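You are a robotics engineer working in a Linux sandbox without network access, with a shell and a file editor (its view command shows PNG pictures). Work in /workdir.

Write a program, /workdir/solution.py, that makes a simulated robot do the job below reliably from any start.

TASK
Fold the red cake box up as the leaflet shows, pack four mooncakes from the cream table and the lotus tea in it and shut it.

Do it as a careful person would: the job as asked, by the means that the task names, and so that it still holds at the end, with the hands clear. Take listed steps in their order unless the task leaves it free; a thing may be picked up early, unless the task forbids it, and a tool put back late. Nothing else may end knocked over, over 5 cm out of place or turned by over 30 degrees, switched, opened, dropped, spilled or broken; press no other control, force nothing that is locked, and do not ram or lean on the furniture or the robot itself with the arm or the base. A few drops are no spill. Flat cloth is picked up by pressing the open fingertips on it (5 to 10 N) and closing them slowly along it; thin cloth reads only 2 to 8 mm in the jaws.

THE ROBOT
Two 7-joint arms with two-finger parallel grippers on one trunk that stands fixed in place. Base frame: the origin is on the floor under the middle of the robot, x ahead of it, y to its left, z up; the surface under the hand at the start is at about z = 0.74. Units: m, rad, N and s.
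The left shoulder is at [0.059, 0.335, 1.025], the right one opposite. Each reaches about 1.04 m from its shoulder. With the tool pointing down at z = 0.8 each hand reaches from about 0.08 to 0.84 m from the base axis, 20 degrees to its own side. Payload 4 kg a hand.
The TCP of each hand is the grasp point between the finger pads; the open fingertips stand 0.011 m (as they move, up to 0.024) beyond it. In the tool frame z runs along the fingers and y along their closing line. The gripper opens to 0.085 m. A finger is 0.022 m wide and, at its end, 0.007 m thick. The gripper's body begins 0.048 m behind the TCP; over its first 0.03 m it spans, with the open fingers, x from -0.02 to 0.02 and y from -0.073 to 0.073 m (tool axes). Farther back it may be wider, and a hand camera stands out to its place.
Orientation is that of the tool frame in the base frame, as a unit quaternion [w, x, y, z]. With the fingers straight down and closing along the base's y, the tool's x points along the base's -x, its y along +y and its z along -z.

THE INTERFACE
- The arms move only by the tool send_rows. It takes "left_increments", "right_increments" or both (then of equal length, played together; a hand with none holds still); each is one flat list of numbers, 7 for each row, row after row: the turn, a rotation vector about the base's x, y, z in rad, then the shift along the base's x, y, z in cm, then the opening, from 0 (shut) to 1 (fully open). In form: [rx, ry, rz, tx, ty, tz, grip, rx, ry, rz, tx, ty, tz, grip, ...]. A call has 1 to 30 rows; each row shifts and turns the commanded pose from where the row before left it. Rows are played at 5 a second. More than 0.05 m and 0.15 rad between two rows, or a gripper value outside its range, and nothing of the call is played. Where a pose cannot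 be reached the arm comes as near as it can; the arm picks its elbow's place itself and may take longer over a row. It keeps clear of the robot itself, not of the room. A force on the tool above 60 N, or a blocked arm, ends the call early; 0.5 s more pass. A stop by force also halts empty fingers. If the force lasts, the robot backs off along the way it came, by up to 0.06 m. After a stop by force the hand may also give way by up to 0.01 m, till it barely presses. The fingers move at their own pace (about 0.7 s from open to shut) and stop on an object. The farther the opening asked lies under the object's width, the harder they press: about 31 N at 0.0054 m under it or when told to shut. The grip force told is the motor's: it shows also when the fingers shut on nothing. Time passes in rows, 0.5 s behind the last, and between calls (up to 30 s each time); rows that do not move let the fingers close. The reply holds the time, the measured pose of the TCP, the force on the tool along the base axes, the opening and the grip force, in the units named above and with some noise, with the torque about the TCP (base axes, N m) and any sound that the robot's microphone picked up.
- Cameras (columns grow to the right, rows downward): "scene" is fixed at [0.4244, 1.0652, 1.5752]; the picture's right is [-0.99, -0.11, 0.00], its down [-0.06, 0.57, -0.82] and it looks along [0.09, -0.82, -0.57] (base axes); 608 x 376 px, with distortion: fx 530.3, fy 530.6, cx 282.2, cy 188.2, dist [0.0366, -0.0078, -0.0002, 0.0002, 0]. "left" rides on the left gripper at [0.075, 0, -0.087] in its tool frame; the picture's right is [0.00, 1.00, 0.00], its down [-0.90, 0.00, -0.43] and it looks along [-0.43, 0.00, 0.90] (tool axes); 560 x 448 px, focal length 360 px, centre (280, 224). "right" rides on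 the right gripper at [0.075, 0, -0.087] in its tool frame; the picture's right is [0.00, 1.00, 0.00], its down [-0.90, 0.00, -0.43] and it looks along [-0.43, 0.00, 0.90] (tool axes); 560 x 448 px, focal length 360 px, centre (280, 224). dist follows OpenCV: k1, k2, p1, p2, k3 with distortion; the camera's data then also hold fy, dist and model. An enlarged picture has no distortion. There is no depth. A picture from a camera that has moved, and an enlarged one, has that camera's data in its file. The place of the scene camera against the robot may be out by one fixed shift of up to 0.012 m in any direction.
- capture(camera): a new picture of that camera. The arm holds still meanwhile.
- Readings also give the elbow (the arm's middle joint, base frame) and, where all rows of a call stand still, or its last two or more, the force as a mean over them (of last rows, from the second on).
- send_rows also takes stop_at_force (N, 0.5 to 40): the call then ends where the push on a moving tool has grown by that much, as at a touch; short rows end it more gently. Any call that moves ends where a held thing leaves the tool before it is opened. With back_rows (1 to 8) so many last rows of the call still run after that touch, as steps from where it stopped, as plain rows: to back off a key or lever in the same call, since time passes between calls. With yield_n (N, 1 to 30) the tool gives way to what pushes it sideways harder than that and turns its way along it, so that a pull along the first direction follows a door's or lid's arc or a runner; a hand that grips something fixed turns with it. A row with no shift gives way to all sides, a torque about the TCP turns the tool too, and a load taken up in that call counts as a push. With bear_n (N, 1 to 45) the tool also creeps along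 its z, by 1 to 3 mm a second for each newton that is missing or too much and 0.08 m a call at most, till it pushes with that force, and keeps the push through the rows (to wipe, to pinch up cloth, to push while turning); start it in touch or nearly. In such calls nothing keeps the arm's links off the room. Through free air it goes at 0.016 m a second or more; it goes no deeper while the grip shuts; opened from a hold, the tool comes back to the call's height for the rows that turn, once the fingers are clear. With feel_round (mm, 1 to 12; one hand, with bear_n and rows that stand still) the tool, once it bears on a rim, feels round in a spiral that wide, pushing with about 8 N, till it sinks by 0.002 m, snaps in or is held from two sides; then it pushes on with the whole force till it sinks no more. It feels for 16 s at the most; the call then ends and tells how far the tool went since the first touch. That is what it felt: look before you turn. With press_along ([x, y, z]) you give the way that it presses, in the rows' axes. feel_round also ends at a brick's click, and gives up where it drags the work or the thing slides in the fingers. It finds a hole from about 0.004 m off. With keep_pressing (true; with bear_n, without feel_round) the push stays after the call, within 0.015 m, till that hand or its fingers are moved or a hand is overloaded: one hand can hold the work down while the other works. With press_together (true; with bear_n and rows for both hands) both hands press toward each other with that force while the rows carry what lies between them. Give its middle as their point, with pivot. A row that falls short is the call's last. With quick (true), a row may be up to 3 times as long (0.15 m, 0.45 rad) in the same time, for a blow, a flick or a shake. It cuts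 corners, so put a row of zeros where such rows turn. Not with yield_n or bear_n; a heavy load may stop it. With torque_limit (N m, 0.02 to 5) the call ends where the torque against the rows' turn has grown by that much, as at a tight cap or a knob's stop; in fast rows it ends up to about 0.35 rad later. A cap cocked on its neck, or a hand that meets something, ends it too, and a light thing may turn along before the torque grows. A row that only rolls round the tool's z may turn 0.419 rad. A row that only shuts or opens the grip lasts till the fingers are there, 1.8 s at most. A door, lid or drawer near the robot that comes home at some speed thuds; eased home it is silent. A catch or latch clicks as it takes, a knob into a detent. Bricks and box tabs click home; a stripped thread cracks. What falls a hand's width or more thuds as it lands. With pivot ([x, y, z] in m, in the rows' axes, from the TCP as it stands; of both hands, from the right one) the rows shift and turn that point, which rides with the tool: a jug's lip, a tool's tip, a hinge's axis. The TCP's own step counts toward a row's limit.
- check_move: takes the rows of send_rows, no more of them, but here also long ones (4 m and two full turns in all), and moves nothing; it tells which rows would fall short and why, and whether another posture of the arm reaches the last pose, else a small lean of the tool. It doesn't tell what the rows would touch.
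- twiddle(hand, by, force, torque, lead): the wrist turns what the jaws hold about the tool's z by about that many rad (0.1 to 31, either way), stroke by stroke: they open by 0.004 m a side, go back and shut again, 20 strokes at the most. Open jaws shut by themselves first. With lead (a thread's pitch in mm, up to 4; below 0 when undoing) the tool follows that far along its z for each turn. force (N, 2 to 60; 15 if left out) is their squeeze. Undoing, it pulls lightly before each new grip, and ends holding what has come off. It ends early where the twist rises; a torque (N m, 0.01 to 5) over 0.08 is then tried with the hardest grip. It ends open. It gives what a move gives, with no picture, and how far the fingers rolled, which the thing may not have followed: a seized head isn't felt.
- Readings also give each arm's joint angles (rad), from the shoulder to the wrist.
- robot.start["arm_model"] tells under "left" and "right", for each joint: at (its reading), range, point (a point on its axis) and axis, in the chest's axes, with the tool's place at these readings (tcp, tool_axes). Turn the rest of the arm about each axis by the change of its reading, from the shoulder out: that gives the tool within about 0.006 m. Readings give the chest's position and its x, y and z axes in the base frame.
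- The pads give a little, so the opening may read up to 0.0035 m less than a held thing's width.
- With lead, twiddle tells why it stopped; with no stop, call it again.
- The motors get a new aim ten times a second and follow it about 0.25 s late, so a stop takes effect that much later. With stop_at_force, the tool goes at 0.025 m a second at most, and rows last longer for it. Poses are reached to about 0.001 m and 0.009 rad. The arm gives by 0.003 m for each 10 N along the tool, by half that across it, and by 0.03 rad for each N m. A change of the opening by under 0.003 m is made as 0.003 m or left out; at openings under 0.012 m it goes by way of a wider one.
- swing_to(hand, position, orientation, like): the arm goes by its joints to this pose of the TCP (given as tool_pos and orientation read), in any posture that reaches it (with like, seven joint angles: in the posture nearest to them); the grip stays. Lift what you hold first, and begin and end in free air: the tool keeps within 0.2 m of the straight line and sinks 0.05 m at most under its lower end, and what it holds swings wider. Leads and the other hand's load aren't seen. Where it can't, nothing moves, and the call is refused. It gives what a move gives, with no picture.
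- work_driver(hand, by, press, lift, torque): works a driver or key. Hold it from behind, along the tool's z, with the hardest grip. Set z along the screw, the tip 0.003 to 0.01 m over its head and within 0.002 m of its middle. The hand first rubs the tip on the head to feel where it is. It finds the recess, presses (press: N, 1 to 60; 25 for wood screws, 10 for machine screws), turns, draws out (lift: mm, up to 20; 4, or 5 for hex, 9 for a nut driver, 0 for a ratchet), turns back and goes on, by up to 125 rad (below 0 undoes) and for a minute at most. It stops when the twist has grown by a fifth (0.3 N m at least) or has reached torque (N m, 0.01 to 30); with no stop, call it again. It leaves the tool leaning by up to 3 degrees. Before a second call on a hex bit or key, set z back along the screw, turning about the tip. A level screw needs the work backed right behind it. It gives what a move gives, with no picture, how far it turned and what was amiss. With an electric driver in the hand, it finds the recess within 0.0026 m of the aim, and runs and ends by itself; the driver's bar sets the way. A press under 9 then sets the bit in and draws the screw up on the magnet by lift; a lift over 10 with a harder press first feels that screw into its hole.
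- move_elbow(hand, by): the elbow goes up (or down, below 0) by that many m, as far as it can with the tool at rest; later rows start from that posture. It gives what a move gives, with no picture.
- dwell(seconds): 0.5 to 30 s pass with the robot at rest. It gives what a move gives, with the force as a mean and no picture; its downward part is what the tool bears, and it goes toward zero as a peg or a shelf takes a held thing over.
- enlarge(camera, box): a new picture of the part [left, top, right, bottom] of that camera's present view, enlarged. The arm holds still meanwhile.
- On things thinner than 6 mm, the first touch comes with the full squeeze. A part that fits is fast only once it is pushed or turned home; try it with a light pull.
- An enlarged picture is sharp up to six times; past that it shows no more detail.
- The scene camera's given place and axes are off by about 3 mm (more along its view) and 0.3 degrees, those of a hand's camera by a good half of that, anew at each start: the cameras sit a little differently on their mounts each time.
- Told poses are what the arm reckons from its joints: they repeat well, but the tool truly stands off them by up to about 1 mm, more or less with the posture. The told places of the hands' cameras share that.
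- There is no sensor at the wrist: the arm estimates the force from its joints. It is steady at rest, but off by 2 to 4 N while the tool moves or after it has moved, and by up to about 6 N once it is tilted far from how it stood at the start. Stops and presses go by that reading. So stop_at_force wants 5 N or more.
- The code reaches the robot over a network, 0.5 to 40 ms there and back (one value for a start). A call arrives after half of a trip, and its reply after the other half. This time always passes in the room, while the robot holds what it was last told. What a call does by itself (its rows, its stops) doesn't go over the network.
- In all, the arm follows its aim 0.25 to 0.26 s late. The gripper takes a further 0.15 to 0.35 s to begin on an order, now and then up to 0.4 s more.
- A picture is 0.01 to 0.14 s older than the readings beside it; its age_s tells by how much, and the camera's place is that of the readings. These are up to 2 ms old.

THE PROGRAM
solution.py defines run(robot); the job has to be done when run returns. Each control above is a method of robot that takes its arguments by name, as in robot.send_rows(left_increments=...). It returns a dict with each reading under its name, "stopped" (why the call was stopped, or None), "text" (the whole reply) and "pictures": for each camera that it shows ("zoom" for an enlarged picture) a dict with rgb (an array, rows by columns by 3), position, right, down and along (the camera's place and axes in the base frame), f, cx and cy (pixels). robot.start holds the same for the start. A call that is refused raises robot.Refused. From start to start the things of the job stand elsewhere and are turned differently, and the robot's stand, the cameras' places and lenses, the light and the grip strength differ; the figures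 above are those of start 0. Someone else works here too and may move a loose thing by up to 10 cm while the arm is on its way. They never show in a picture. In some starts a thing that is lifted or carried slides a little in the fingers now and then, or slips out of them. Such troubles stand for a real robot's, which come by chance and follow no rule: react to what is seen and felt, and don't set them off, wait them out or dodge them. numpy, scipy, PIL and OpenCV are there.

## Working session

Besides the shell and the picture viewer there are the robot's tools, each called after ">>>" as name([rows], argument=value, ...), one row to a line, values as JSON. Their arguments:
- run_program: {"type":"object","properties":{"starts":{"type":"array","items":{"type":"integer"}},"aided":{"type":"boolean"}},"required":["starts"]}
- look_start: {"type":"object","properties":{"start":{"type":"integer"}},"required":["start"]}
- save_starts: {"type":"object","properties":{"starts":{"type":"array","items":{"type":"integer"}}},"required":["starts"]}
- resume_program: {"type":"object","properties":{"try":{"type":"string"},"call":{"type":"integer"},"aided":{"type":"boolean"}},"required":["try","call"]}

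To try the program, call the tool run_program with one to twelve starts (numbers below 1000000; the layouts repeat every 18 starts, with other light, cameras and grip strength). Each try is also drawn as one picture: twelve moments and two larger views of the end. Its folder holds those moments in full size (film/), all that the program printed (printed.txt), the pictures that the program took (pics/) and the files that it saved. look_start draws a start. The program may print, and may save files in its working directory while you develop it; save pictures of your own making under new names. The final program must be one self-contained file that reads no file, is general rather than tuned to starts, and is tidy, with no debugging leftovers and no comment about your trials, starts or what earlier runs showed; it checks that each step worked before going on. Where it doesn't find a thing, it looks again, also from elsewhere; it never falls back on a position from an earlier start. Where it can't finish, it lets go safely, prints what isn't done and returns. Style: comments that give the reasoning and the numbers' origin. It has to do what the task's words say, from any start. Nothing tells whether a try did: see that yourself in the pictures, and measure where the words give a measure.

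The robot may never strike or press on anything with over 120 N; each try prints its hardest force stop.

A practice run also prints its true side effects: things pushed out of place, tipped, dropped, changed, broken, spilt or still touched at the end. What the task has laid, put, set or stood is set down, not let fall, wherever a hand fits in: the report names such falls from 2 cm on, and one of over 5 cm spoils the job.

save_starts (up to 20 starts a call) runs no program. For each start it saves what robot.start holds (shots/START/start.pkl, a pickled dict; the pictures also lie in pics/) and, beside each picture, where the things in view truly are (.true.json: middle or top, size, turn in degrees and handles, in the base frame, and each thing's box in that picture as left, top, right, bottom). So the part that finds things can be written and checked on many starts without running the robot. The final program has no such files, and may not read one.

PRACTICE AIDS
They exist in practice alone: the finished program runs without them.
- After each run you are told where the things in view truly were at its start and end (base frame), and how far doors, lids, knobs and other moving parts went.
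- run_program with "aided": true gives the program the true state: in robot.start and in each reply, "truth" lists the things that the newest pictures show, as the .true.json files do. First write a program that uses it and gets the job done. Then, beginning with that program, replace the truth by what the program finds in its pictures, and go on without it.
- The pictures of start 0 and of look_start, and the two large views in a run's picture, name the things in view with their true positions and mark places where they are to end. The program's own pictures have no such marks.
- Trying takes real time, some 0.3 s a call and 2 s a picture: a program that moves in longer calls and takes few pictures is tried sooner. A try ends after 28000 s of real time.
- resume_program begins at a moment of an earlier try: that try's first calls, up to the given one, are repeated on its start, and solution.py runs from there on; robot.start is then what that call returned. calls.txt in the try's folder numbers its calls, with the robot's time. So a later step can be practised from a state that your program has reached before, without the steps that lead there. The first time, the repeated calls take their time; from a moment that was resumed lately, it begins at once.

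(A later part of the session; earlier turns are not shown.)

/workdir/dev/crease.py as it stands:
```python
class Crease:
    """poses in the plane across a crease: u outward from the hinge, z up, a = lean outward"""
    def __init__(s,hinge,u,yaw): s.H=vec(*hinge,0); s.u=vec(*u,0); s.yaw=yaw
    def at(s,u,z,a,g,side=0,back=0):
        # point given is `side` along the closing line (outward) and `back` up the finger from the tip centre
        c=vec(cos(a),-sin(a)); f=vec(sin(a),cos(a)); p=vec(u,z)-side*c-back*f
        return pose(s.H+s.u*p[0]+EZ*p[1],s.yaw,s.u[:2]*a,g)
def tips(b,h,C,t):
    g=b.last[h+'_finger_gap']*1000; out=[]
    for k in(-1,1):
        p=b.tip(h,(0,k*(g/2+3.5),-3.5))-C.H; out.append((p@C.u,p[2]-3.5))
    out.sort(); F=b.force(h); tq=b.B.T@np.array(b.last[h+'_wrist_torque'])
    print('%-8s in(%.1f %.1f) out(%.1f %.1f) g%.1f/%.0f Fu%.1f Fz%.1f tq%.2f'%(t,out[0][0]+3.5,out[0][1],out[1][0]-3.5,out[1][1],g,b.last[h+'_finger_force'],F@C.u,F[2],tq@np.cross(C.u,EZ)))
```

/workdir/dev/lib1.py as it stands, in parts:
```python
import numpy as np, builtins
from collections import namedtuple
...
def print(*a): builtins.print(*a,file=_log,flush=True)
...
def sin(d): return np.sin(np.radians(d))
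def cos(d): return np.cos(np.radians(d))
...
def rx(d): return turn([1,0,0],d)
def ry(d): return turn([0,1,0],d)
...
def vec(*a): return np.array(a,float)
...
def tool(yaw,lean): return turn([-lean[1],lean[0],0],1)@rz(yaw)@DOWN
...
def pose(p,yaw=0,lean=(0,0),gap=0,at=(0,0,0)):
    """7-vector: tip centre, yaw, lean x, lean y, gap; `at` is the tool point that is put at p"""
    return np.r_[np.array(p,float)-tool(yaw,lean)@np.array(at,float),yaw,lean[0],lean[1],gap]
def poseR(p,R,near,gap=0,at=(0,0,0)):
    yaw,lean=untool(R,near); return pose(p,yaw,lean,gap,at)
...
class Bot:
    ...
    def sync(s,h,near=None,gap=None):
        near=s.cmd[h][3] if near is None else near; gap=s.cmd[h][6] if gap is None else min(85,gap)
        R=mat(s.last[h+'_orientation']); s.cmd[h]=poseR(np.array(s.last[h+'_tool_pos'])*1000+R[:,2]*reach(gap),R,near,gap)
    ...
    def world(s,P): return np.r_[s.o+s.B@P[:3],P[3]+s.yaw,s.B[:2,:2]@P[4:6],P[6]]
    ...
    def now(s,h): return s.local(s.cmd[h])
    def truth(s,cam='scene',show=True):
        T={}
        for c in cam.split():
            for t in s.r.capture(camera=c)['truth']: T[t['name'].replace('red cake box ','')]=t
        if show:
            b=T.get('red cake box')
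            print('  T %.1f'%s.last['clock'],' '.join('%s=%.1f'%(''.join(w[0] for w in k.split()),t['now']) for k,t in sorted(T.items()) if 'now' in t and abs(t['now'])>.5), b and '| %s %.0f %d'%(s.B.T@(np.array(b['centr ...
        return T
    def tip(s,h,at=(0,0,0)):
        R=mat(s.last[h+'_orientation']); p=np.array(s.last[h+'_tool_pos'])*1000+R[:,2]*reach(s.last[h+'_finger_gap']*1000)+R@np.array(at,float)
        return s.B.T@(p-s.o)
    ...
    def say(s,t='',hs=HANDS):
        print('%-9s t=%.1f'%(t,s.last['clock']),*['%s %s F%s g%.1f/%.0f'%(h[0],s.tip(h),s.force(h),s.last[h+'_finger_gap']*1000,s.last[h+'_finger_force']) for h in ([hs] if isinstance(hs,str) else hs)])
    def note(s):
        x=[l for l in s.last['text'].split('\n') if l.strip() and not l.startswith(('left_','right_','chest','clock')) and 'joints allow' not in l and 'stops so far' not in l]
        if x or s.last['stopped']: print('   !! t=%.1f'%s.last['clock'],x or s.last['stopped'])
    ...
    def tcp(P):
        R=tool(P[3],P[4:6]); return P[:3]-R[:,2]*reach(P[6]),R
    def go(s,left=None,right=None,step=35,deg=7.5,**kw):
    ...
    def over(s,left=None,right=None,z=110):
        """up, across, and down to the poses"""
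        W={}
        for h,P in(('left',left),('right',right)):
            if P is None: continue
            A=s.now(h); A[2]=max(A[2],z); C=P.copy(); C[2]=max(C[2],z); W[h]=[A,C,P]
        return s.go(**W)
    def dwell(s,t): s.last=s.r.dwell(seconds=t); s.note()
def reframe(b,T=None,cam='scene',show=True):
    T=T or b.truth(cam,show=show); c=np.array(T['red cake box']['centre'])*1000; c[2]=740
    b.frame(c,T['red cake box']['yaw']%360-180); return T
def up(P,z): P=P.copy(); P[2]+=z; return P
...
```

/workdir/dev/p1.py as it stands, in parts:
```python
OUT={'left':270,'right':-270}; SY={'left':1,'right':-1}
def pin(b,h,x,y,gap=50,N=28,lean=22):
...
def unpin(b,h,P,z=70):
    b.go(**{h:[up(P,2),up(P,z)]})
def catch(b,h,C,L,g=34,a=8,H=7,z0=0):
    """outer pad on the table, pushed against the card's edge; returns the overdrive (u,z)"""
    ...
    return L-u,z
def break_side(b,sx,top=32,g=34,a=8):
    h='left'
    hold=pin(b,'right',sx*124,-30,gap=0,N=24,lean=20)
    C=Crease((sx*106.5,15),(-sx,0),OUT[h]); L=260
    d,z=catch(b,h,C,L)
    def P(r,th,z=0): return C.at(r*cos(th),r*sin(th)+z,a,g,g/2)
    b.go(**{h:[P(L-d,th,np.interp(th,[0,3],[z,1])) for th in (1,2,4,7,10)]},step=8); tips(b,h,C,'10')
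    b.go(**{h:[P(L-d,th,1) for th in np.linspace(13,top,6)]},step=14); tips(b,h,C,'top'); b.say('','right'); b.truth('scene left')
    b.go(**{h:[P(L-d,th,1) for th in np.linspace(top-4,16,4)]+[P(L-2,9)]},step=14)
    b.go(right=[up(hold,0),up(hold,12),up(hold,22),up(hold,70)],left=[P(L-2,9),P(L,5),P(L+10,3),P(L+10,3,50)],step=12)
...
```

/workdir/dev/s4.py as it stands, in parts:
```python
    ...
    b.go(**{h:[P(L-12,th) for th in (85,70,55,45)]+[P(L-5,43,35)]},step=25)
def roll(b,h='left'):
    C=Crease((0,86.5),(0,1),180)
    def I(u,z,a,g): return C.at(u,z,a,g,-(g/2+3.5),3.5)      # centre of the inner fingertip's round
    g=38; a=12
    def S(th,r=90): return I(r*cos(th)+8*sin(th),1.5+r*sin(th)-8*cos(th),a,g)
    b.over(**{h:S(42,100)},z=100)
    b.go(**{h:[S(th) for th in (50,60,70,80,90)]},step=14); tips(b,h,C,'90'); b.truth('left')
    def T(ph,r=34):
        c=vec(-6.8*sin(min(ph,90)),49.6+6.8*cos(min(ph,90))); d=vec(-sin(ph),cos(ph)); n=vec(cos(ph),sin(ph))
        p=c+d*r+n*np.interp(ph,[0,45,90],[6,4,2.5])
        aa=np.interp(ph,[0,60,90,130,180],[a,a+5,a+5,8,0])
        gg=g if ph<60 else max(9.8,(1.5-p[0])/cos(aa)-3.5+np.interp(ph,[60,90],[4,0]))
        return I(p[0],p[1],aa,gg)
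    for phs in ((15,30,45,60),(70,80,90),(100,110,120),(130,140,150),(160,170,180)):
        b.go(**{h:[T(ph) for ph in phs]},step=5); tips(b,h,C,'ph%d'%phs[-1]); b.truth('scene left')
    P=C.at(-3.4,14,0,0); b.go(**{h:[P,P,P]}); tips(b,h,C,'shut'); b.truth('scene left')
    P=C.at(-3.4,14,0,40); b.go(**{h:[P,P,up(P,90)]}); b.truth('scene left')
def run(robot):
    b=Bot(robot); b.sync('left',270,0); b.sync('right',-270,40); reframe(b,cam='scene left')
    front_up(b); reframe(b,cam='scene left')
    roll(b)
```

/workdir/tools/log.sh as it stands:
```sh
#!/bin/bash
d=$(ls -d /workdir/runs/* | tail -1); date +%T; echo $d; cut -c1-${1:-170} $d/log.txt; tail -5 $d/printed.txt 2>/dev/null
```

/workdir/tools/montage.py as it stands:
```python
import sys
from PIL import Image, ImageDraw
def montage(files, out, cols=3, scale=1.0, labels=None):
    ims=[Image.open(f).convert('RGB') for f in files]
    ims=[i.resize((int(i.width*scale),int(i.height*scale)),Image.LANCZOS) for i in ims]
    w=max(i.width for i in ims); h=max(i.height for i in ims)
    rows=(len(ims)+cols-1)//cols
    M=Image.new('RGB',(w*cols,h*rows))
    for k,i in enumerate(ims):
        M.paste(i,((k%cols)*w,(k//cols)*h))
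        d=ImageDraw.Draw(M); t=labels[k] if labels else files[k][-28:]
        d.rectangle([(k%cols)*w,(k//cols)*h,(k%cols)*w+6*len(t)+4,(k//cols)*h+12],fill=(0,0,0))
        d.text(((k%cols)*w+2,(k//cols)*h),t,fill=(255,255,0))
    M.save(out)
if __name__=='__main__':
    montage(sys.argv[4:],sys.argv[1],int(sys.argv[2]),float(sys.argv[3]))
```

View /workdir/runs/024_start11/film.png

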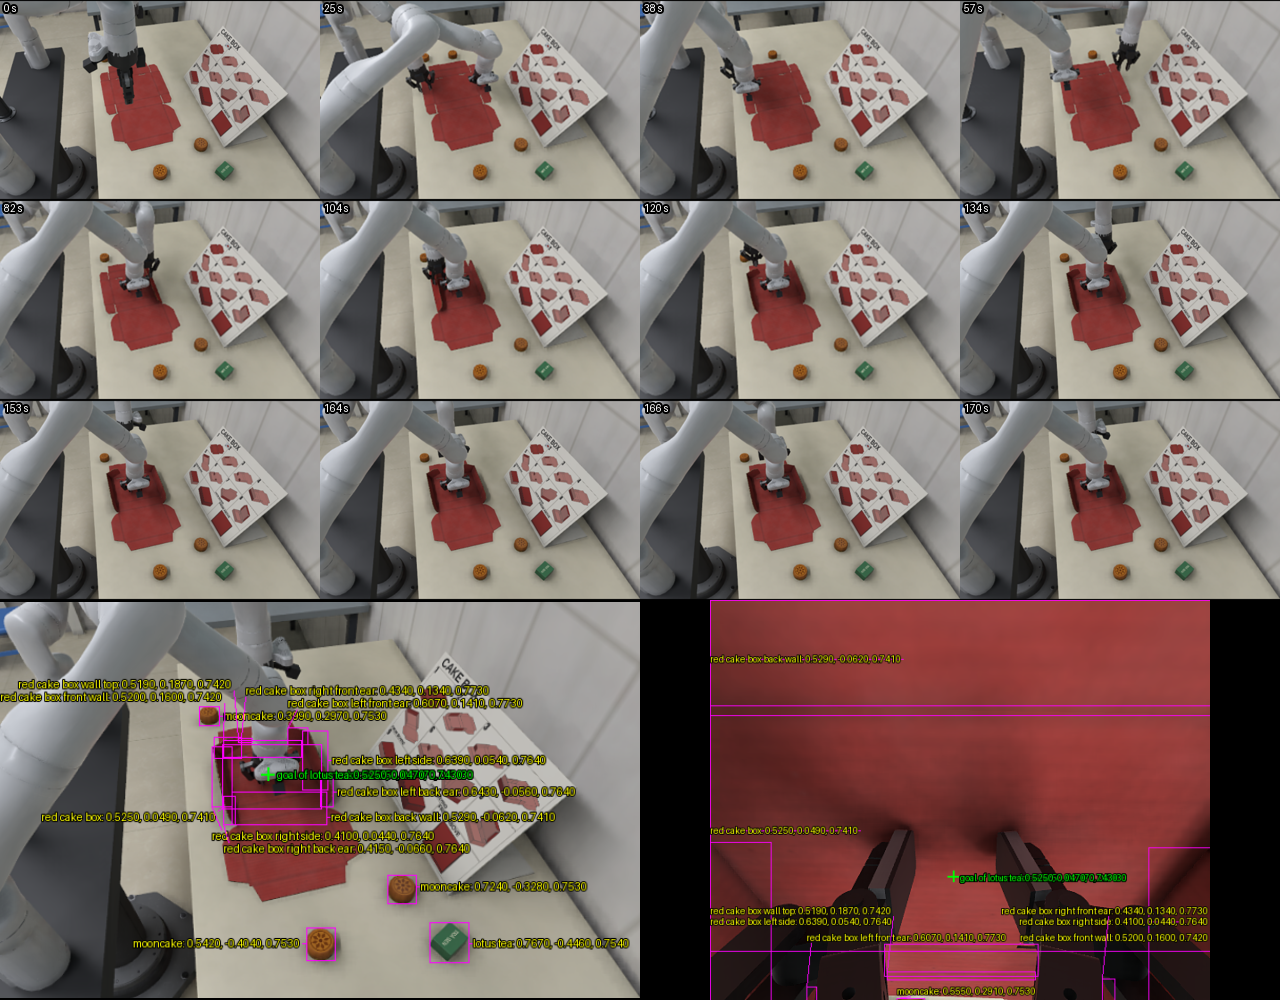

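```bash
cd /workdir; python3 - <<'EOF'
s=open('dev/s4.py').read()
c=s.index('def roll'); e=s.index('def run')
s='''def break_front(b,top=42,th=72):
    b.go(right=[up(b.now('right'),10),up(b.now('right'),90)])
    hold=pin(b,'left',-40,86.5+16,gap=0,N=24,lean=20)
    R0=rx(20)@ry(-(90-th))@tool(-270,(0,0)); p0=vec(-106.5-24*cos(th),-58,1.5+24*sin(th)); H=vec(0,86.5,1.5)
    def G(psi,g=0,back=0):
        Q=rx(-psi); R=Q@R0; return poseR(H+Q@(p0-H)-R[:,2]*back,R,-270,g)
    b.over(right=G(0,30,30),z=70); b.go(right=[G(0,30),G(0,0),G(0,0),G(0,0)],step=15); b.say('grip','right')
    b.go(right=[G(p) for p in np.linspace(0,top,12)[1:]],step=14); b.say('tilt'); b.truth('scene right')
    b.dwell(2)
    b.go(right=[G(p) for p in np.linspace(top,22,5)[1:]],step=14)
    b.go(right=[G(p) for p in (22,17,11,5,0,0)],left=[up(hold,z) for z in (0,6,12,20,30,70)],step=14)
    b.go(right=[G(0,30),G(0,30),G(0,30,70)]); b.truth('scene left')
def front_up(b,th0,h='left',g=34,a=25,L=100):
    C=Crease((0,86.5),(0,1),180)
    def P(r,th,a=a): return C.at(r*cos(th),r*sin(th)+1.5,a,g,g/2)
    E=vec(L*cos(th0),1.5+L*sin(th0)); deep=min(18,(E[1]-4)/cos(a))
    def Q(th,out=0,a=a): return C.at((L-5)*cos(th)+out,1.5+(L-5)*sin(th),a,g,g/2,deep)
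    b.over(**{h:up(Q(th0,20),15)},z=60)
    b.go(**{h:[Q(th0,16),Q(th0)]},step=8); tips(b,h,C,'edge')
    b.go(**{h:[Q(th,0,np.interp(th,[45,85],[a,0])) for th in np.linspace(th0,102,16)[1:]]},step=12); tips(b,h,C,'top'); b.truth('scene left')
    b.dwell(3)
    b.go(**{h:[Q(th,0,0) for th in (90,75,60,50)]+[up(Q(46,8,0),10),up(Q(46,8,0),45)]},step=25)
'''+s[c:e]+'''def run(robot):
    b=Bot(robot); b.sync('left',270,0); b.sync('right',-270,40); reframe(b,cam='scene left')
    break_front(b); reframe(b,cam='scene left')
    pin(b,'right',0,-45,gap=40,lean=18,N=30); T=reframe(b,cam='scene left')
    front_up(b,T['front wall']['now']); reframe(b,cam='scene left')
    roll(b)
'''
open('dev/s4.py','w').write(s)
EOF
cat dev/lib1.py dev/crease.py dev/p1.py dev/s4.py > solution.py
```

```text
(no output)
```

>>> resume_program(try="023_start11", call=69, aided=true)

```text
start 11: the program ran to its end; ended at 200 s after 59 calls; force stops 0; side effects: cake box is still touched; picture: runs/025_start11/film.png
truly, at the start (base frame, m): red cake box middle [0.522, 0.049, 0.741], turned -177.0 degrees; mooncake middle [0.542, -0.404, 0.753], turned 138.0 degrees; red cake box inside top [0.522, 0.047, 0.743], turned -177.0 degrees; mooncake middle [0.399, 0.297, 0.753], turned -57.0 degrees; mooncake middle [0.724, -0.328, 0.753], turned -159.0 degrees; mooncake middle [0.555, 0.291, 0.753], turned -59.0 degrees; lotus tea middle [0.767, -0.446, 0.754], turned -152.0 degrees; red cake box front wall middle [0.516, 0.159, 0.741], turned to -0.0 degrees (shut 90.0, open 0.0); red cake box wall top middle [0.515, 0.187, 0.741], turned to -0.0 degrees (shut 90.0, open 0.0); red cake box inner wall middle [0.514, 0.213, 0.741], turned to -0.0 degrees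 (shut 90.0, open 0.0); red cake box left front ear middle [0.647, 0.168, 0.741], turned to -0.0 degrees (shut 90.0, open 0.0); red cake box left side middle [0.653, 0.055, 0.741], turned to 0.0 degrees (shut 90.0, open 0.0); red cake box right front ear middle [0.386, 0.154, 0.741], turned to -0.0 degrees (shut 90.0, open 0.0); red cake box right side middle [0.392, 0.042, 0.741], turned to 0.0 degrees (shut 90.0, open 0.0); red cake box back wall middle [0.528, -0.062, 0.741], turned to -0.0 degrees (shut 90.0, open 0.0); red cake box left back ear middle [0.658, -0.055, 0.741], turned to 0.0 degrees (shut 90.0, open 0.0)
truly, at the end (base frame, m): red cake box middle [0.533, 0.037, 0.741], turned 177.0 degrees; mooncake middle [0.542, -0.404, 0.753], turned 138.0 degrees; red cake box inside top [0.533, 0.035, 0.743], turned 177.0 degrees; mooncake middle [0.399, 0.297, 0.753], turned -57.0 degrees; mooncake middle [0.724, -0.328, 0.753], turned -159.0 degrees; mooncake middle [0.555, 0.291, 0.753], turned -59.0 degrees; lotus tea middle [0.767, -0.446, 0.754], turned -152.0 degrees; red cake box inner wall middle [0.539, 0.144, 0.813], turned to 1.4 degrees (shut 90.0, open 0.0); red cake box back wall middle [0.526, -0.074, 0.741], turned to 0.0 degrees (shut 90.0, open 0.0); red cake box wall top middle [0.539, 0.147, 0.787], turned to 34.7 degrees (shut 90.0, open 0.0); red cake box front wall middle [0.539, 0.135, 0.762], turned to 59.9 degrees (shut 90.0, open 0.0); red cake box right side middle [0.42, 0.043, 0.765], turned to 73.6 degrees (shut 90.0, open 0.0); red cake box left side middle [0.645, 0.03, 0.765], turned to 75.0 degrees (shut 90.0, open 0.0); red cake box left front ear middle [0.622, 0.118, 0.772], turned to 83.9 degrees (shut 90.0, open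 0.0); red cake box right front ear middle [0.453, 0.128, 0.773], turned to 82.9 degrees (shut 90.0, open 0.0); red cake box right back ear middle [0.414, -0.067, 0.765], turned to 0.7 degrees (shut 90.0, open 0.0)
truly, parts that move: red cake box front wall turns from 90 (shut) to 0 (open) degrees: -0 at the start, -0 to 107 on the way, 59.9 at the end; red cake box wall top turns from 90 (shut) to 0 (open) degrees: -0 at the start, -0 to 66.3 on the way, 34.7 at the end; red cake box inner wall turns from 90 (shut) to 0 (open) degrees: -0 at the start, -0 to 13 on the way, 1.4 at the end; red cake box left front ear turns from 90 (shut) to 0 (open) degrees: -0 at the start, -0 to 144.9 on the way, 83.9 at the end; red cake box left side turns from 90 (shut) to 0 (open) degrees: 0 at the start, 0 to 76.9 on the way, 75 at the end; red cake box right front ear turns from 90 (shut) to 0 (open) degrees: -0 at the start, -0 to 143.9 on the way, 82.9 at the end; red cake box right side turns from 90 (shut) to 0 (open) degrees: 0 at the start, 0 to 76.3 on the way, 73.6 at the end; red cake box back wall turns from 90 (shut) to 0 (open) degrees: -0 at the start, -1.9 to 2.4 on the way, 0 at the end
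```

```bash
/workdir/tools/log.sh 220
```

```text
22:17:34
/workdir/runs/025_start11
  T 134.4 lbe=0.7 lfe=80.1 ls=71.7 rbe=0.7 rs=71.2 | [525.  49. 741.] 2 0
   !! t=135.7 ['stopped in row 4 (right hand): the held thing left the tool; the commanded pose is now the measured one']
pin [ -4.1   1.  -12.4] t=140.8 l [-39.3  92.1   6. ] F[ 0.9  1.7 21.9] g0.0/13
grip      t=145.2 r [-116.7  -57.6   23.3] F[-2.8 -0.3 -1.2] g5.3/19
tilt      t=148.1 l [-39.2  91.6   6. ] F[ 1.6  0.7 22.5] g0.0/12 r [-116.7   -6.9  112.9] F[-2.7 -3.2 -5.9] g5.3/20
  T 148.1 bw=-1.9 fw=42.3 lfe=79.4 rbe=0.7 rfe=114.9 rlw=1.3 rs=73.2 | [-3.3 20.1 60. ] 1 42
  T 157.0 fw=17.5 lfe=79.3 rbe=0.7 rfe=78.3 rlw=1.3 rs=72.5 | [  5.5 -13.2   2. ] -6 0
  T 157.0 fw=17.5 lfe=79.3 rbe=0.7 rfe=78.3 rlw=1.3 rs=72.5 | [  5.5 -13.2   2. ] -6 0
pin [ -2.9  -2.  -18.7] t=165.2 r [  0.5 -34.5   5.7] F[-3.8 -1.  29.8] g42.2/7
  T 165.2 fw=17.5 lbe=0.7 lfe=79.3 ls=71.7 rbe=0.7 rfe=78.3 rs=72.5 | [1.  0.1 1. ] 0 0
edge     in(54.0 27.7) out(84.9 10.2) g34.7/0 Fu1.2 Fz0.4 tq-0.02
top      in(-52.4 75.9) out(-16.8 76.2) g35.6/3 Fu5.6 Fz2.3 tq-0.14
  T 175.2 fw=96.5 iw=7.5 lbe=0.7 lfe=111.8 ls=71.1 rbe=0.7 rfe=110.2 rs=70.4 wt=10.0 | [0. 0. 1.] 0 0
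  T 180.7 fw=52.6 iw=1.1 lbe=0.7 lfe=80.1 ls=68.7 rbe=0.7 rfe=78.3 rs=67.9 wt=1.4 | [0. 0. 1.] 0 0
90       in(11.8 88.0) out(48.4 78.8) g37.6/0 Fu3.0 Fz0.5 tq-0.17
  T 185.6 fw=87.6 iw=2.6 lfe=88.6 ls=68.7 rbe=0.7 rfe=88.6 rs=67.9 wt=3.2 | [0. 0. 1.] 0 0
ph60     in(-31.4 73.8) out(6.1 59.8) g39.6/0 Fu4.6 Fz6.5 tq-0.32
  T 188.6 fw=103.6 iw=11.8 lbe=0.7 lfe=137.4 ls=66.6 rbe=0.7 rfe=136.3 rs=66.2 wt=14.9 | [0. 0. 1.] 1 0
ph90     in(-40.2 53.3) out(4.3 37.3) g46.9/1 Fu3.2 Fz5.9 tq-0.16
  T 190.8 fw=107.0 iw=7.7 lbe=0.7 lfe=144.7 ls=64.1 rbe=0.7 rfe=143.7 rs=63.7 wt=17.2 | [0. 0. 1.] 1 0
ph120    in(-44.4 41.2) out(1.1 30.9) g46.5/6 Fu-1.1 Fz11.0 tq-0.33
  T 192.8 fw=101.9 iw=13.0 lbe=0.7 lfe=125.1 ls=62.8 rbe=0.7 rfe=125.2 rs=62.4 wt=34.0 | [0. 0. 1.] 1 0
   !! t=194.3 ['stopped in row 3 (left hand): the held thing left the tool; the commanded pose is now the measured one']
ph150    in(-41.8 32.2) out(6.4 26.1) g48.5/4 Fu-0.1 Fz8.0 tq-0.06
  T 194.3 fw=94.3 iw=9.9 lbe=0.7 lfe=124.9 ls=70.1 rbe=0.7 rfe=125.5 rs=69.4 wt=57.3 | [0. 0. 1.] 1 0
ph180    in(-39.4 23.1) out(30.6 22.4) g70.0/5 Fu-4.3 Fz11.2 tq-0.07
  T 196.6 fw=92.6 iw=12.2 lbe=0.7 lfe=130.3 ls=76.5 rbe=0.7 rfe=131.5 rs=75.8 wt=66.1 | [0.9 1.1 1. ] 1 0
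shut     in(-39.7 22.6) out(27.6 22.0) g67.3/5 Fu-3.4 Fz11.6 tq-0.09
  T 197.8 fw=93.0 iw=12.2 lbe=0.7 lfe=131.1 ls=76.9 rbe=0.7 rfe=132.3 rs=76.3 wt=66.3 | [0.9 1.1 1. ] 1 0
  T 199.9 fw=59.9 iw=1.4 lbe=0.7 lfe=83.9 ls=75.0 rbe=0.7 rfe=82.9 rs=73.6 wt=34.7 | [0.9 1.1 1. ] 1 0
```

```bash
cd /workdir; ls runs/025_start11/pics | grep png | tr '\n' ' '; f=$(ls runs/025_start11/pics/*left.png | tail -8); python3 tools/montage.py view/a.png 4 0.7 $f
```

```text
089_left.png 090_scene.png 091_left.png 101_scene.png 102_right.png 108_scene.png 109_left.png 110_scene.png 111_left.png 116_scene.png 117_left.png 122_scene.png 123_left.png 126_scene.png 127_left.png 130_left.png 132_scene.png 133_left.png 135_scene.png 136_left.png 138_scene.png 139_left.png 141_scene.png 142_left.png 144_scene.png 145_left.png 147_scene.png 148_left.png 150_scene.png 151_left.png 
```

View /workdir/view/a.png

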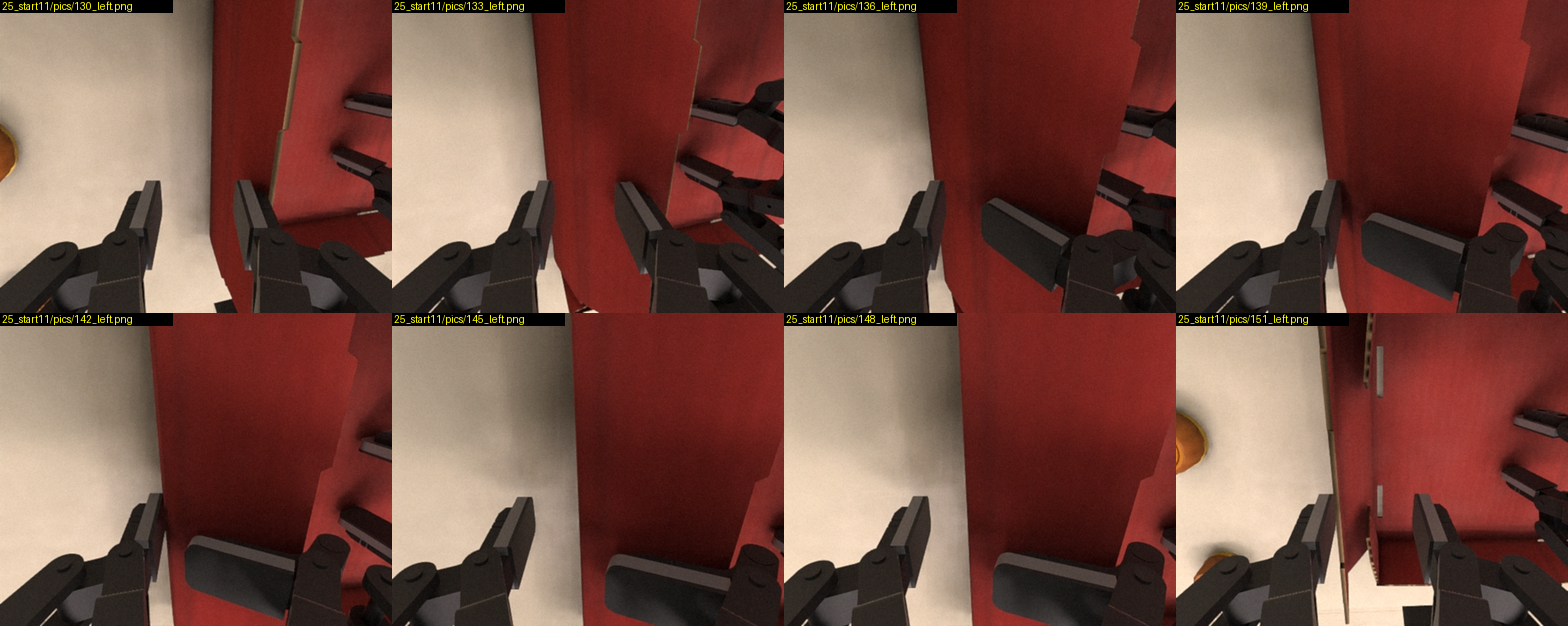

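```bash
cd /workdir; for r in 013 014 015 016; do echo == $r; cut -c1-150 runs/${r}_*/log.txt | head -40; done 2>/dev/null | tail -75
```

```text
  T 46.8 fw=0.9 lfe=1.2 rfe=1.3 rs=46.4 (array([-1.,  0.,  1.]), -179.0, 0)
push           t=51.4 l [44.7  0.1  5.8] F[-4.7  7.2 44.8] g0.0/22 r [-102.7    0.4   32.7] F[-6.1  0.4  0.9] g0.0/21  
  T 51.4 fw=0.6 lfe=1.2 rfe=1.1 rs=115.0 (array([-1.,  0.,  1.]), -179.0, 0)
back           t=53.9 l [44.8 -0.   5.8] F[-4.9  7.6 45.2] g0.0/21 r [-143.9   -0.    21.4] F[ 2.1  0.9 -1.1] g0.0/25  
  T 53.9 fw=0.6 lfe=1.2 rfe=1.1 rs=57.0 (array([-1.,  0.,  1.]), -179.0, 0)
push           t=58.4 l [44.9 -0.2  5.8] F[-4.7  7.4 45.1] g0.0/21 r [-92.1   1.1  25.8] F[-4.6  0.8  1.4] g0.0/21  
  T 58.4 lfe=1.2 rs=133.5 (array([-1.,  0.,  1.]), -179.0, 0)
back           t=60.5 l [44.9 -0.3  5.7] F[-4.5  7.2 45.1] g0.0/21 r [-133.4    0.3   31.2] F[ 1.1 -0.3  0.1] g0.0/24  
  T 60.5 lfe=1.2 rs=67.6 (array([-1.,  0.,  1.]), -179.0, 0)
push           t=64.9 l [45.  -0.4  5.7] F[-3.9  6.7 44.5] g0.0/21 r [-86.5   1.7  20.4] F[-9.4 -2.4 12.8] g0.0/21  
  T 64.9 lfe=1.2 rbe=-19.8 rfe=-19.8 rs=144.4 (array([0., 0., 1.]), -179.0, 0)
back           t=67.0 l [45.1 -0.6  5.7] F[-4.1  6.8 44.8] g0.0/21 r [-121.     1.8   34.8] F[0.2 1.8 0. ] g0.0/25  
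  T 67.0 lfe=1.2 rbe=-8.5 rfe=-8.5 rs=86.1 (array([-0., -1.,  1.]), -179.0, 0)
push           t=71.1 l [45.2 -0.7  5.6] F[-3.7  6.5 44.5] g0.0/21 r [-82.2   1.6  14.1] F[-10.5  -1.2  18.9] g0.0/21  
  T 71.1 lfe=1.2 rbe=-56.5 rfe=-56.5 rs=155.5 (array([-0., -1.,  1.]), -178.0, 0)
back           t=73.2 l [45.3 -0.8  5.6] F[-3.8  6.3 44.5] g0.0/21 r [-111.6    1.1   34.8] F[ 0.4  0.6 -1.6] g0.0/24  
  T 73.2 lfe=1.2 rbe=-33.4 rfe=-33.3 rs=99.8 (array([-0., -1.,  1.]), -178.0, 0)
  T 103.7 lfe=1.2 rbe=-33.3 rfe=-33.3 rs=99.2 (array([-0., -2.,  1.]), -178.0, 0)
== 015
  T 29.9 fw=1.0 lfe=1.2 rfe=1.4 rs=33.7 (array([448., -36., 741.]), -179.0, 0)
hold           t=33.5 l [44.   1.1  5.8] F[-4.1  7.4 39.4] g0.0/21 r [-168.5  -32.     4.9] F[ 0.8 -1.1 -1.1] g0.0/25  
push           t=40.1 l [44.2  0.8  5.8] F[-3.5  6.8 39. ] g0.0/21 r [-95.1   0.3  28.7] F[-4.2 -0.7  1.5] g0.0/21  
  T 40.1 lfe=1.2 rfe=0.5 rs=128.1 (array([-1.,  1.,  1.]), -179.0, 0)
  T 43.4 lfe=1.2 rfe=0.5 rs=64.6 (array([-1.,  1.,  1.]), -179.0, 0)
push           t=47.7 l [44.3  0.3  5.5] F[-3.9  6.6 38.8] g0.0/20 r [-94.    0.7  28.3] F[-4.8 -0.2  2.5] g0.0/20  
  T 47.7 lfe=1.2 rfe=0.4 rs=129.5 (array([-1.,  0.,  1.]), -179.0, 0)
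  T 50.2 lfe=1.2 rfe=0.4 rs=68.4 (array([-1.,  0.,  1.]), -179.0, 0)
push           t=54.6 l [44.6  0.   5.5] F[-3.7  6.2 38.8] g0.0/21 r [-94.4   1.5  28.4] F[-3.8  1.1  1.5] g0.0/20  
  T 54.6 lfe=1.2 rfe=0.4 rs=128.9 (array([-1.,  0.,  1.]), -179.0, 0)
  T 57.1 lfe=1.2 rfe=0.4 rs=70.5 (array([-1.,  0.,  1.]), -179.0, 0)
push           t=61.4 l [44.7 -0.2  5.5] F[-2.6  5.8 38.2] g0.0/21 r [-94.4   1.9  28.4] F[-3.8  0.3  2.3] g0.0/21  
  T 61.4 lfe=1.2 rfe=0.3 rs=128.5 (array([-1.,  0.,  1.]), -179.0, 0)
held           t=66.9 l [45.  -0.2  5.8] F[-2.4  5.6 38.1] g0.0/21 r [-94.2   1.7  28.3] F[-3.3 -0.1  2.4] g0.0/21  
  T 69.4 lfe=1.2 rfe=0.3 rs=75.3 (array([-1.,  0.,  1.]), -179.0, 0)
push           t=73.7 l [45.1 -0.4  5.8] F[-2.2  5.2 38. ] g0.0/21 r [-94.    2.4  28.2] F[-4.2  0.8  1.2] g0.0/21  
  T 73.7 lfe=1.2 rfe=0.3 rs=128.9 (array([-1., -1.,  1.]), -179.0, 0)
held           t=104.2 l [45.2 -1.2  5.9] F[-1.3  3.9 37.3] g0.0/21 r [-93.5   1.5  28. ] F[-3.4 -0.   1.4] g0.0/22  
  T 106.8 lfe=1.2 rfe=0.3 rs=76.4 (array([-0., -1.,  1.]), -178.0, 0)
push           t=111.1 l [45.3 -1.4  5.9] F[-1.2  3.6 37.3] g0.0/21 r [-93.9   2.4  28.2] F[-1.8 -0.3  0.9] g0.0/21  
  T 111.1 lfe=1.2 rfe=0.3 rs=128.2 (array([-0., -1.,  1.]), -178.0, 0)
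held           t=141.6 l [45.8 -2.   5.8] F[-0.7  3.2 37. ] g0.0/20 r [-93.8   2.4  28.3] F[-1.2 -0.7  0.8] g0.0/21  
held           t=172.1 l [45.9 -2.3  5.8] F[-0.6  2.7 36.7] g0.0/21 r [-93.8   2.4  28.3] F[-1.1 -0.5  1. ] g0.0/21  
held           t=202.6 l [46.  -2.5  5.8] F[-0.2  2.3 36.7] g0.0/21 r [-93.8   2.4  28.4] F[-1.  -0.3  1. ] g0.0/21  
  T 205.1 lfe=1.2 rfe=0.3 rs=76.4 (array([ 1., -2.,  1.]), -179.0, 0)
  T 235.6 lfe=1.2 rfe=0.3 rs=76.4 (array([ 1., -2.,  1.]), -179.0, 0)
at             t=237.3 l [46.  -2.7  5.8] F[-0.2  1.7 36.3] g0.0/21 r [-130.7    3.1   32.7] F[-1.1  2.2  0.4] g0.0/25  
  T 237.3 lfe=1.2 rfe=0.3 rs=76.4 (array([ 1., -2.,  1.]), -179.0, 0)
at             t=238.2 l [46.  -2.7  5.8] F[-0.2  1.8 36.3] g0.0/22 r [-124.8    2.4   34.8] F[-2.1  2.9 -0.9] g0.0/25  
  T 238.2 lfe=1.2 rfe=0.3 rs=79.1 (array([ 1., -2.,  1.]), -179.0, 0)
at             t=239.1 l [46.  -2.7  5.8] F[-0.2  1.7 36.3] g0.0/20 r [-118.7    2.6   35.8] F[-2.7  1.1 -0.9] g0.0/21  
  T 239.1 lfe=1.2 rfe=0.3 rs=88.3 (array([ 1., -2.,  1.]), -179.0, 0)
at             t=240.0 l [46.  -2.7  5.8] F[-0.1  1.7 36.4] g0.0/20 r [-111.9    3.2   35.4] F[-2.6  1.4 -0.5] g0.0/21  
  T 240.0 lfe=1.2 rfe=0.3 rs=98.7 (array([ 1., -2.,  1.]), -179.0, 0)
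at             t=240.9 l [46.  -2.7  5.8] F[-0.3  1.7 36.4] g0.0/21 r [-105.8    3.4   34.2] F[-3.6  3.3  0.5] g0.0/21  
  T 240.9 lfe=1.2 rfe=0.3 rs=107.9 (array([ 1., -2.,  1.]), -179.0, 0)
at             t=241.8 l [46.  -2.7  5.8] F[-0.1  1.7 36.3] g0.0/22 r [-99.5   3.1  32. ] F[-3.4  0.8  2.3] g0.0/21  
  T 241.8 lfe=1.2 rfe=0.3 rs=117.7 (array([ 1., -2.,  1.]), -179.0, 0)
== 016
hold           t=6.9 l [39.7  0.8  4.1] F[ 6.7  1.7 20.7] g0.0/34 r [ -50.1 -318.2  299.3] F[-0.3 -0.  -0.4] g85.3/0  
narrow lean2 z0 0.3 [ 0.3 -1.2  5.4] edge [-153.9    1.3    0. ] [-15.5  -3.6   5.1] L [ 6.7  0.8 20.1]
    [-153.7    1.3    0.4] [-13.6  -1.8  -1.3]
  T 15.6 rs=0.4 (array([1., 0., 1.]), 178.0, 0)
    [-153.3    1.2    3.2] [-13.2  -0.9  -1.5]
  T 16.5 rs=3.8 (array([1., 0., 1.]), 178.0, 0)
    [-139.9    0.3   16.2] [ 1.  -0.9 -0.7]
  T 18.6 rs=0.1 (array([1., 0., 1.]), 178.0, 0)
  T 19.3 rs=0.1 (array([1., 0., 1.]), 178.0, 0)
pad lean5 z0 -0.2 [-0.6 -1.8  5.7] edge [-153.   -59.1   -0.8] [-13.7  -2.9   5.7] L [ 6.1  1.3 20. ]
    [-151.   -60.    -0.3] [-10.9  -2.1  -0.6]
  T 28.1 rs=0.1 (array([2. , 0.1, 1. ]), 179.0, 0)
    [-150.7  -60.7    1.8] [-10.3  -1.6  -1.6]
  T 29.1 rs=2.6 (array([2. , 0.1, 1. ]), 179.0, 0)
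    [-148.9  -60.5   11. ] [-11.7  -2.7  -2.8]
  T 31.0 rs=13.8 (array([ 2. , -0.9,  1. ]), 179.0, 0)
  T 31.9 rs=0.1 (array([ 2. , -0.9,  1. ]), 179.0, 0)
```

```bash
cd /workdir; python3 - <<'EOF'
s=open('dev/lib1.py').read()
a=s.index('    def go('); c=s.index('    def dwell')
s=s[:a]+'''    def go(s,left=None,right=None,step=35,deg=7.5,carry=False,**kw):
        W={h:[s.cmd[h]]+[s.world(P) for P in w] for h,w in(('left',left),('right',right)) if w is not None}
        def rows_of(W):
            n=max(len(w) for w in W.values())
            for w in W.values(): w+=[w[-1]]*(n-len(w))
            rows={h:[] for h in W}
            for k in range(1,n):
                m=1
                for w in W.values():
                    d=w[k]-w[k-1]; a=np.hypot(d[4],d[5]); m=max(m,np.linalg.norm(d[:3])/step,(abs(d[3])+a)/deg)
                m=int(np.ceil(m-1e-6))
                for h,w in W.items(): rows[h]+=[w[k-1]+(w[k]-w[k-1])*j/m for j in range(1,m+1)]
            return rows
        rows=rows_of(W)
        while True:
            n=len(next(iter(rows.values())))
            if n==0: return True
            size=int(np.ceil(n/np.ceil(n/30))); args={}
            for h,w in rows.items():
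                flat=[]; p0,R0=s.tcp(s.cmd[h])
                for P in w[:size]:
                    p,R=s.tcp(P); flat+=[*Rot.from_matrix(R@R0.T).as_rotvec(),*(p-p0)/10,min(1,max(0,P[6]/85))]; p0,R0=p,R
                args[h+'_increments']=[float(v) for v in flat]; s.cmd[h]=P
            s.last=s.r.send_rows(**args,**kw); s.note(); why=s.last['stopped']
            if why and 'held thing left' in why and not carry:
                k=int(re.search(r'row (\\d+)',why)[1])
                for h in rows: s.sync(h,rows[h][k-1][3],rows[h][k-1][6])
                rows=rows_of({h:[s.cmd[h]]+w[k-1:] for h,w in rows.items()})
            elif why or 'out of reach' in s.last['text']:
                for h in W: s.sync(h)
                if not carry: raise RuntimeError('stopped')
                return False
            else: rows={h:w[size:] for h,w in rows.items()}
    def over(s,left=None,right=None,z=110):
        """up, across, and down to the poses"""
        W={}
        for h,P in(('left',left),('right',right)):
            if P is None: continue
            A=s.now(h); A[2]=max(A[2],z); C=P.copy(); C[2]=max(C[2],z); W[h]=[A,C,P]
        s.go(**W)
        for h,w in W.items():
            e=np.linalg.norm(s.tip(h)-w[-1][:3])
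            if e>3: print('   off by %.1f'%e,h); s.sync(h); s.go(**{h:[w[-1]]})
'''+s[c:]
s=s.replace('import numpy as np, builtins','import numpy as np, builtins, re')
open('dev/lib1.py','w').write(s)

s=open('dev/p1.py').read()
a=s.index('def break_side')
s=s[:a]+'''def break_side(b,sx,top=40,g=34,a=8):
    h='left'
    hold=pin(b,'right',sx*124,-30,gap=0,N=24,lean=20)
    C=Crease((sx*106.5,15),(-sx,0),OUT[h]); L=260 if sx>0 else 258
    d,z=catch(b,h,C,L)
    def P(r,th,z=0): return C.at(r*cos(th),r*sin(th)+z,a,g,g/2)
    b.go(**{h:[P(L-d,th,np.interp(th,[0,3],[z,1])) for th in (1,2,4,7,10,*np.linspace(13,top,8))]},step=14); tips(b,h,C,'top'); b.truth('scene')
    b.dwell(2)
    b.go(**{h:[P(L-d,th,1) for th in np.linspace(top-4,25,4)]},step=18)
    b.go(right=[up(hold,z) for z in (-6,1,4,8,12,20,70)],left=[P(L-d,22),P(L-d,18),P(L-d,13),P(L-3,8),P(L,4),P(L+10,3),P(L+10,3,50)],step=14)
def side(b,h,sx,th0,y=20,top=142,L=47,g=34,a=8):
    C=Crease((sx*106.5,y),(sx,0),OUT[h])
    def P(r,th,z=0,a=a): return C.at(r*cos(th)+1.5*sin(th),r*sin(th)+1.5-1.5*cos(th)+z,a,g,g/2)
    b.over(**{h:P(L+7,0,20)},z=60)
    b.go(**{h:[P(L+7,0,2),P(L-9,0,2)]},step=5); tips(b,h,C,'edge')
    b.go(**{h:[P(np.interp(th,[0,20,45],[L-9,L-13,L-15]),th,2) for th in range(5,46,5)]+[P(L-13,th,0,a*min(1,(top-th)/60)) for th in np.linspace(50,top,18)]},step=6)
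    cmd=top; sg=np.sign(tool(C.yaw,(0,0))[:,1]@C.u)
    for k in range(4):
        p=b.tip(h,(0,sg*(b.last[h+'_finger_gap']*500+3.5),-3.5))-C.H-EZ*1.5; r=np.hypot(p@C.u,p[2])
        th=np.degrees(np.arctan2(p[2],p@C.u)+np.arcsin(5/r)); tips(b,h,C,'%.0f>%.0f'%(cmd,th)); b.truth(h)
        if th>top-1.5: break
        cmd+=min(10,(top-th)*1.5+2); b.go(**{h:[P(L-13,cmd,0,0)]},step=3)
    b.dwell(8)
    b.go(**{h:[P(L-11,th,0,0) for th in (135,120,105,90,80)]+[P(L-8,72,0,0),P(L-8,72,40,0)]},step=15)
def ear(b,h,sx,sy,top=158,th=86):
    z=22
    hinge=vec(sx*(106.5+cos(th)*25),sy*83,z)
    def P(a,r=40):
        d=vec(-sx*sin(a),sy*cos(a),0); n=vec(sx*cos(a),sy*sin(a),0)   # along the ear, and its outer normal
        return pose(hinge+d*r+n*(abs(n[0])*13+abs(n[1])*11+1.5),OUT[h],(0,0))
    b.over(**{h:P(-32)},z=70)
    b.go(**{h:[P(a) for a in np.linspace(-15,top,18)]},step=10); b.say('ear'); b.truth(h)
    b.dwell(5)
    b.go(**{h:[P(a) for a in (top-15,top-30,top-45,top-60)]+[up(P(top-60),55)]},step=15)
def break_front(b,top=42,th=86):
    hold=pin(b,'left',-50,86.5+16,gap=0,N=24,lean=20)
    R0=rx(20)@ry(-(90-th))@tool(-270,(0,0)); p0=vec(-106.5-24*cos(th),-58,1.5+24*sin(th)); H=vec(0,86.5,1.5)
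    def G(psi,g=0,back=0):
        Q=rx(-psi); R=Q@R0; return poseR(H+Q@(p0-H)-R[:,2]*back,R,-270,g)
    b.over(right=G(0,30,30),z=70); b.go(right=[G(0,30),G(0,0),G(0,0),G(0,0)],step=15); b.say('grip','right')
    b.go(right=[G(p) for p in np.linspace(0,top,12)[1:]],step=14); b.say('tilt'); b.truth('scene right')
    b.dwell(3)
    b.go(right=[G(p) for p in np.linspace(top,22,5)[1:]],step=14)
    b.go(left=[up(hold,z) for z in (0,6,40)],step=10)
    b.go(right=[G(p) for p in (17,11,5,0,0)],left=[up(hold,z) for z in (50,70)],step=14)
    b.go(right=[G(0,30),G(0,30),G(0,30,70)]); b.truth('scene left')
'''
open('dev/p1.py','w').write(s)
EOF
cat > dev/s3.py <<'EOF'
def run(robot):
    b=Bot(robot); reframe(b)
    break_side(b,1); reframe(b,cam='scene left')
    break_side(b,-1); reframe(b,cam='scene left')
    P=pin(b,'right',0,-35,gap=40,lean=18,N=30)
    side(b,'left',1,13); reframe(b,cam='scene left')
    side(b,'left',-1,13); reframe(b,cam='scene left')
    ear(b,'left',-1,1); reframe(b,cam='scene left')
    ear(b,'left',1,1); unpin(b,'right',P); reframe(b,cam='scene left')
    break_front(b); reframe(b,cam='scene left')
EOF
cat dev/lib1.py dev/crease.py dev/p1.py dev/s3.py > solution.py
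```

```text
(no output)
```

>>> run_program(starts=[11], aided=true)

```text
start 11: the program crashed; ended at 159 s after 86 calls; force stops 0; side effects: cake box front is still touched; cake box right side is still touched; cake box right front ear is still touched; picture: runs/026_start11/film.png
truly, at the start (base frame, m): red cake box middle [0.522, 0.049, 0.741], turned -177.0 degrees; mooncake middle [0.542, -0.404, 0.753], turned 138.0 degrees; red cake box inside top [0.522, 0.047, 0.743], turned -177.0 degrees; mooncake middle [0.399, 0.297, 0.753], turned -57.0 degrees; mooncake middle [0.724, -0.328, 0.753], turned -159.0 degrees; mooncake middle [0.555, 0.291, 0.753], turned -59.0 degrees; lotus tea middle [0.767, -0.446, 0.754], turned -152.0 degrees; red cake box front wall middle [0.516, 0.159, 0.741], turned to -0.0 degrees (shut 90.0, open 0.0); red cake box wall top middle [0.515, 0.187, 0.741], turned to -0.0 degrees (shut 90.0, open 0.0); red cake box inner wall middle [0.514, 0.213, 0.741], turned to -0.0 degrees (shut 90.0, open 0.0); red cake box left front ear middle [0.647, 0.168, 0.741], turned to -0.0 degrees (shut 90.0, open 0.0); red cake box left side middle [0.653, 0.055, 0.741], turned to 0.0 degrees (shut 90.0, open 0.0); red cake box right front ear middle [0.386, 0.154, 0.741], turned to -0.0 degrees (shut 90.0, open 0.0); red cake box right side middle [0.392, 0.042, 0.741], turned to 0.0 degrees (shut 90.0, open 0.0); red cake box back wall middle [0.528, -0.062, 0.741], turned to -0.0 degrees (shut 90.0, open 0.0); red cake box left back ear middle [0.658, -0.055, 0.741], turned to 0.0 degrees (shut 90.0, open 0.0)
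truly, at the end (base frame, m): red cake box middle [0.515, 0.069, 0.796], turned -176.0 degrees; mooncake middle [0.542, -0.404, 0.753], turned 138.0 degrees; red cake box inside top [0.515, 0.068, 0.799], turned -176.0 degrees; mooncake middle [0.724, -0.328, 0.753], turned -159.0 degrees; mooncake middle [0.555, 0.291, 0.753], turned -59.0 degrees; lotus tea middle [0.767, -0.446, 0.754], turned -152.0 degrees; red cake box right front ear middle [0.431, 0.136, 0.768], turned to 107.7 degrees (shut 90.0, open 0.0); red cake box right back ear middle [0.409, -0.009, 0.884], turned to -9.3 degrees (shut 90.0, open 0.0); red cake box front wall middle [0.509, 0.16, 0.741], turned to 39.3 degrees (shut 90.0, open 0.0); red cake box wall top middle [0.507, 0.187, 0.741], turned to 0.2 degrees (shut 90.0, open 0.0); red cake box right side middle [0.407, 0.076, 0.815], turned to 89.1 degrees (shut 90.0, open 0.0); red cake box inner wall middle [0.505, 0.214, 0.742], turned to 0.0 degrees (shut 90.0, open 0.0); red cake box left front ear middle [0.591, 0.158, 0.766], turned to 88.7 degrees (shut 90.0, open 0.0); red cake box back wall middle [0.521, -0.017, 0.866], turned to -1.9 degrees (shut 90.0, open 0.0); red cake box right lid wing middle [0.407, -0.113, 0.931], turned to 1.4 degrees (shut 90.0, open 0.0); red cake box left side middle [0.625, 0.092, 0.815], turned to 79.4 degrees (shut 90.0, open 0.0)
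truly, parts that move: red cake box front wall turns from 90 (shut) to 0 (open) degrees: -0 at the start, -0 to 39.3 on the way, 39.3 at the end; red cake box wall top turns from 90 (shut) to 0 (open) degrees: -0 at the start, -0.1 to 0.2 on the way, 0.2 at the end; red cake box inner wall turns from 90 (shut) to 0 (open) degrees: -0 at the start, -0 to -0 on the way, 0 at the end; red cake box left front ear turns from 90 (shut) to 0 (open) degrees: -0 at the start, -27.9 to 153.9 on the way, 88.7 at the end; red cake box left side turns from 90 (shut) to 0 (open) degrees: 0 at the start, 0 to 146.2 on the way, 79.4 at the end; red cake box right front ear turns from 90 (shut) to 0 (open) degrees: -0 at the start, -23.6 to 154.4 on the way, 107.7 at the end; red cake box right side turns from 90 (shut) to 0 (open) degrees: 0 at the start, 0 to 144.6 on the way, 89.1 at the end; red cake box back wall turns from 90 (shut) to 0 (open) degrees: -0 at the start, -1.9 to 11.3 on the way, -1.9 at the end
Traceback (most recent call last):
  File "solution.py", line 204, in run
    break_front(b); reframe(b,cam='scene left')
    ~~~~~~~~~~~^^^
  File "solution.py", line 189, in break_front
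    b.go(right=[G(p) for p in np.linspace(0,top,12)[1:]],step=14); b.say('tilt'); b.truth('scene right')
    ~~~~^^^^^^^^^^^^^^^^^^^^^^^^^^^^^^^^^^^^^^^^^^^^^^^^^^^^^^^^^
  File "solution.py", line 90, in go
    if not carry: raise RuntimeError('stopped')
                  ^^^^^^^^^^^^^^^^^^^^^^^^^^^^^
RuntimeError: stopped
```

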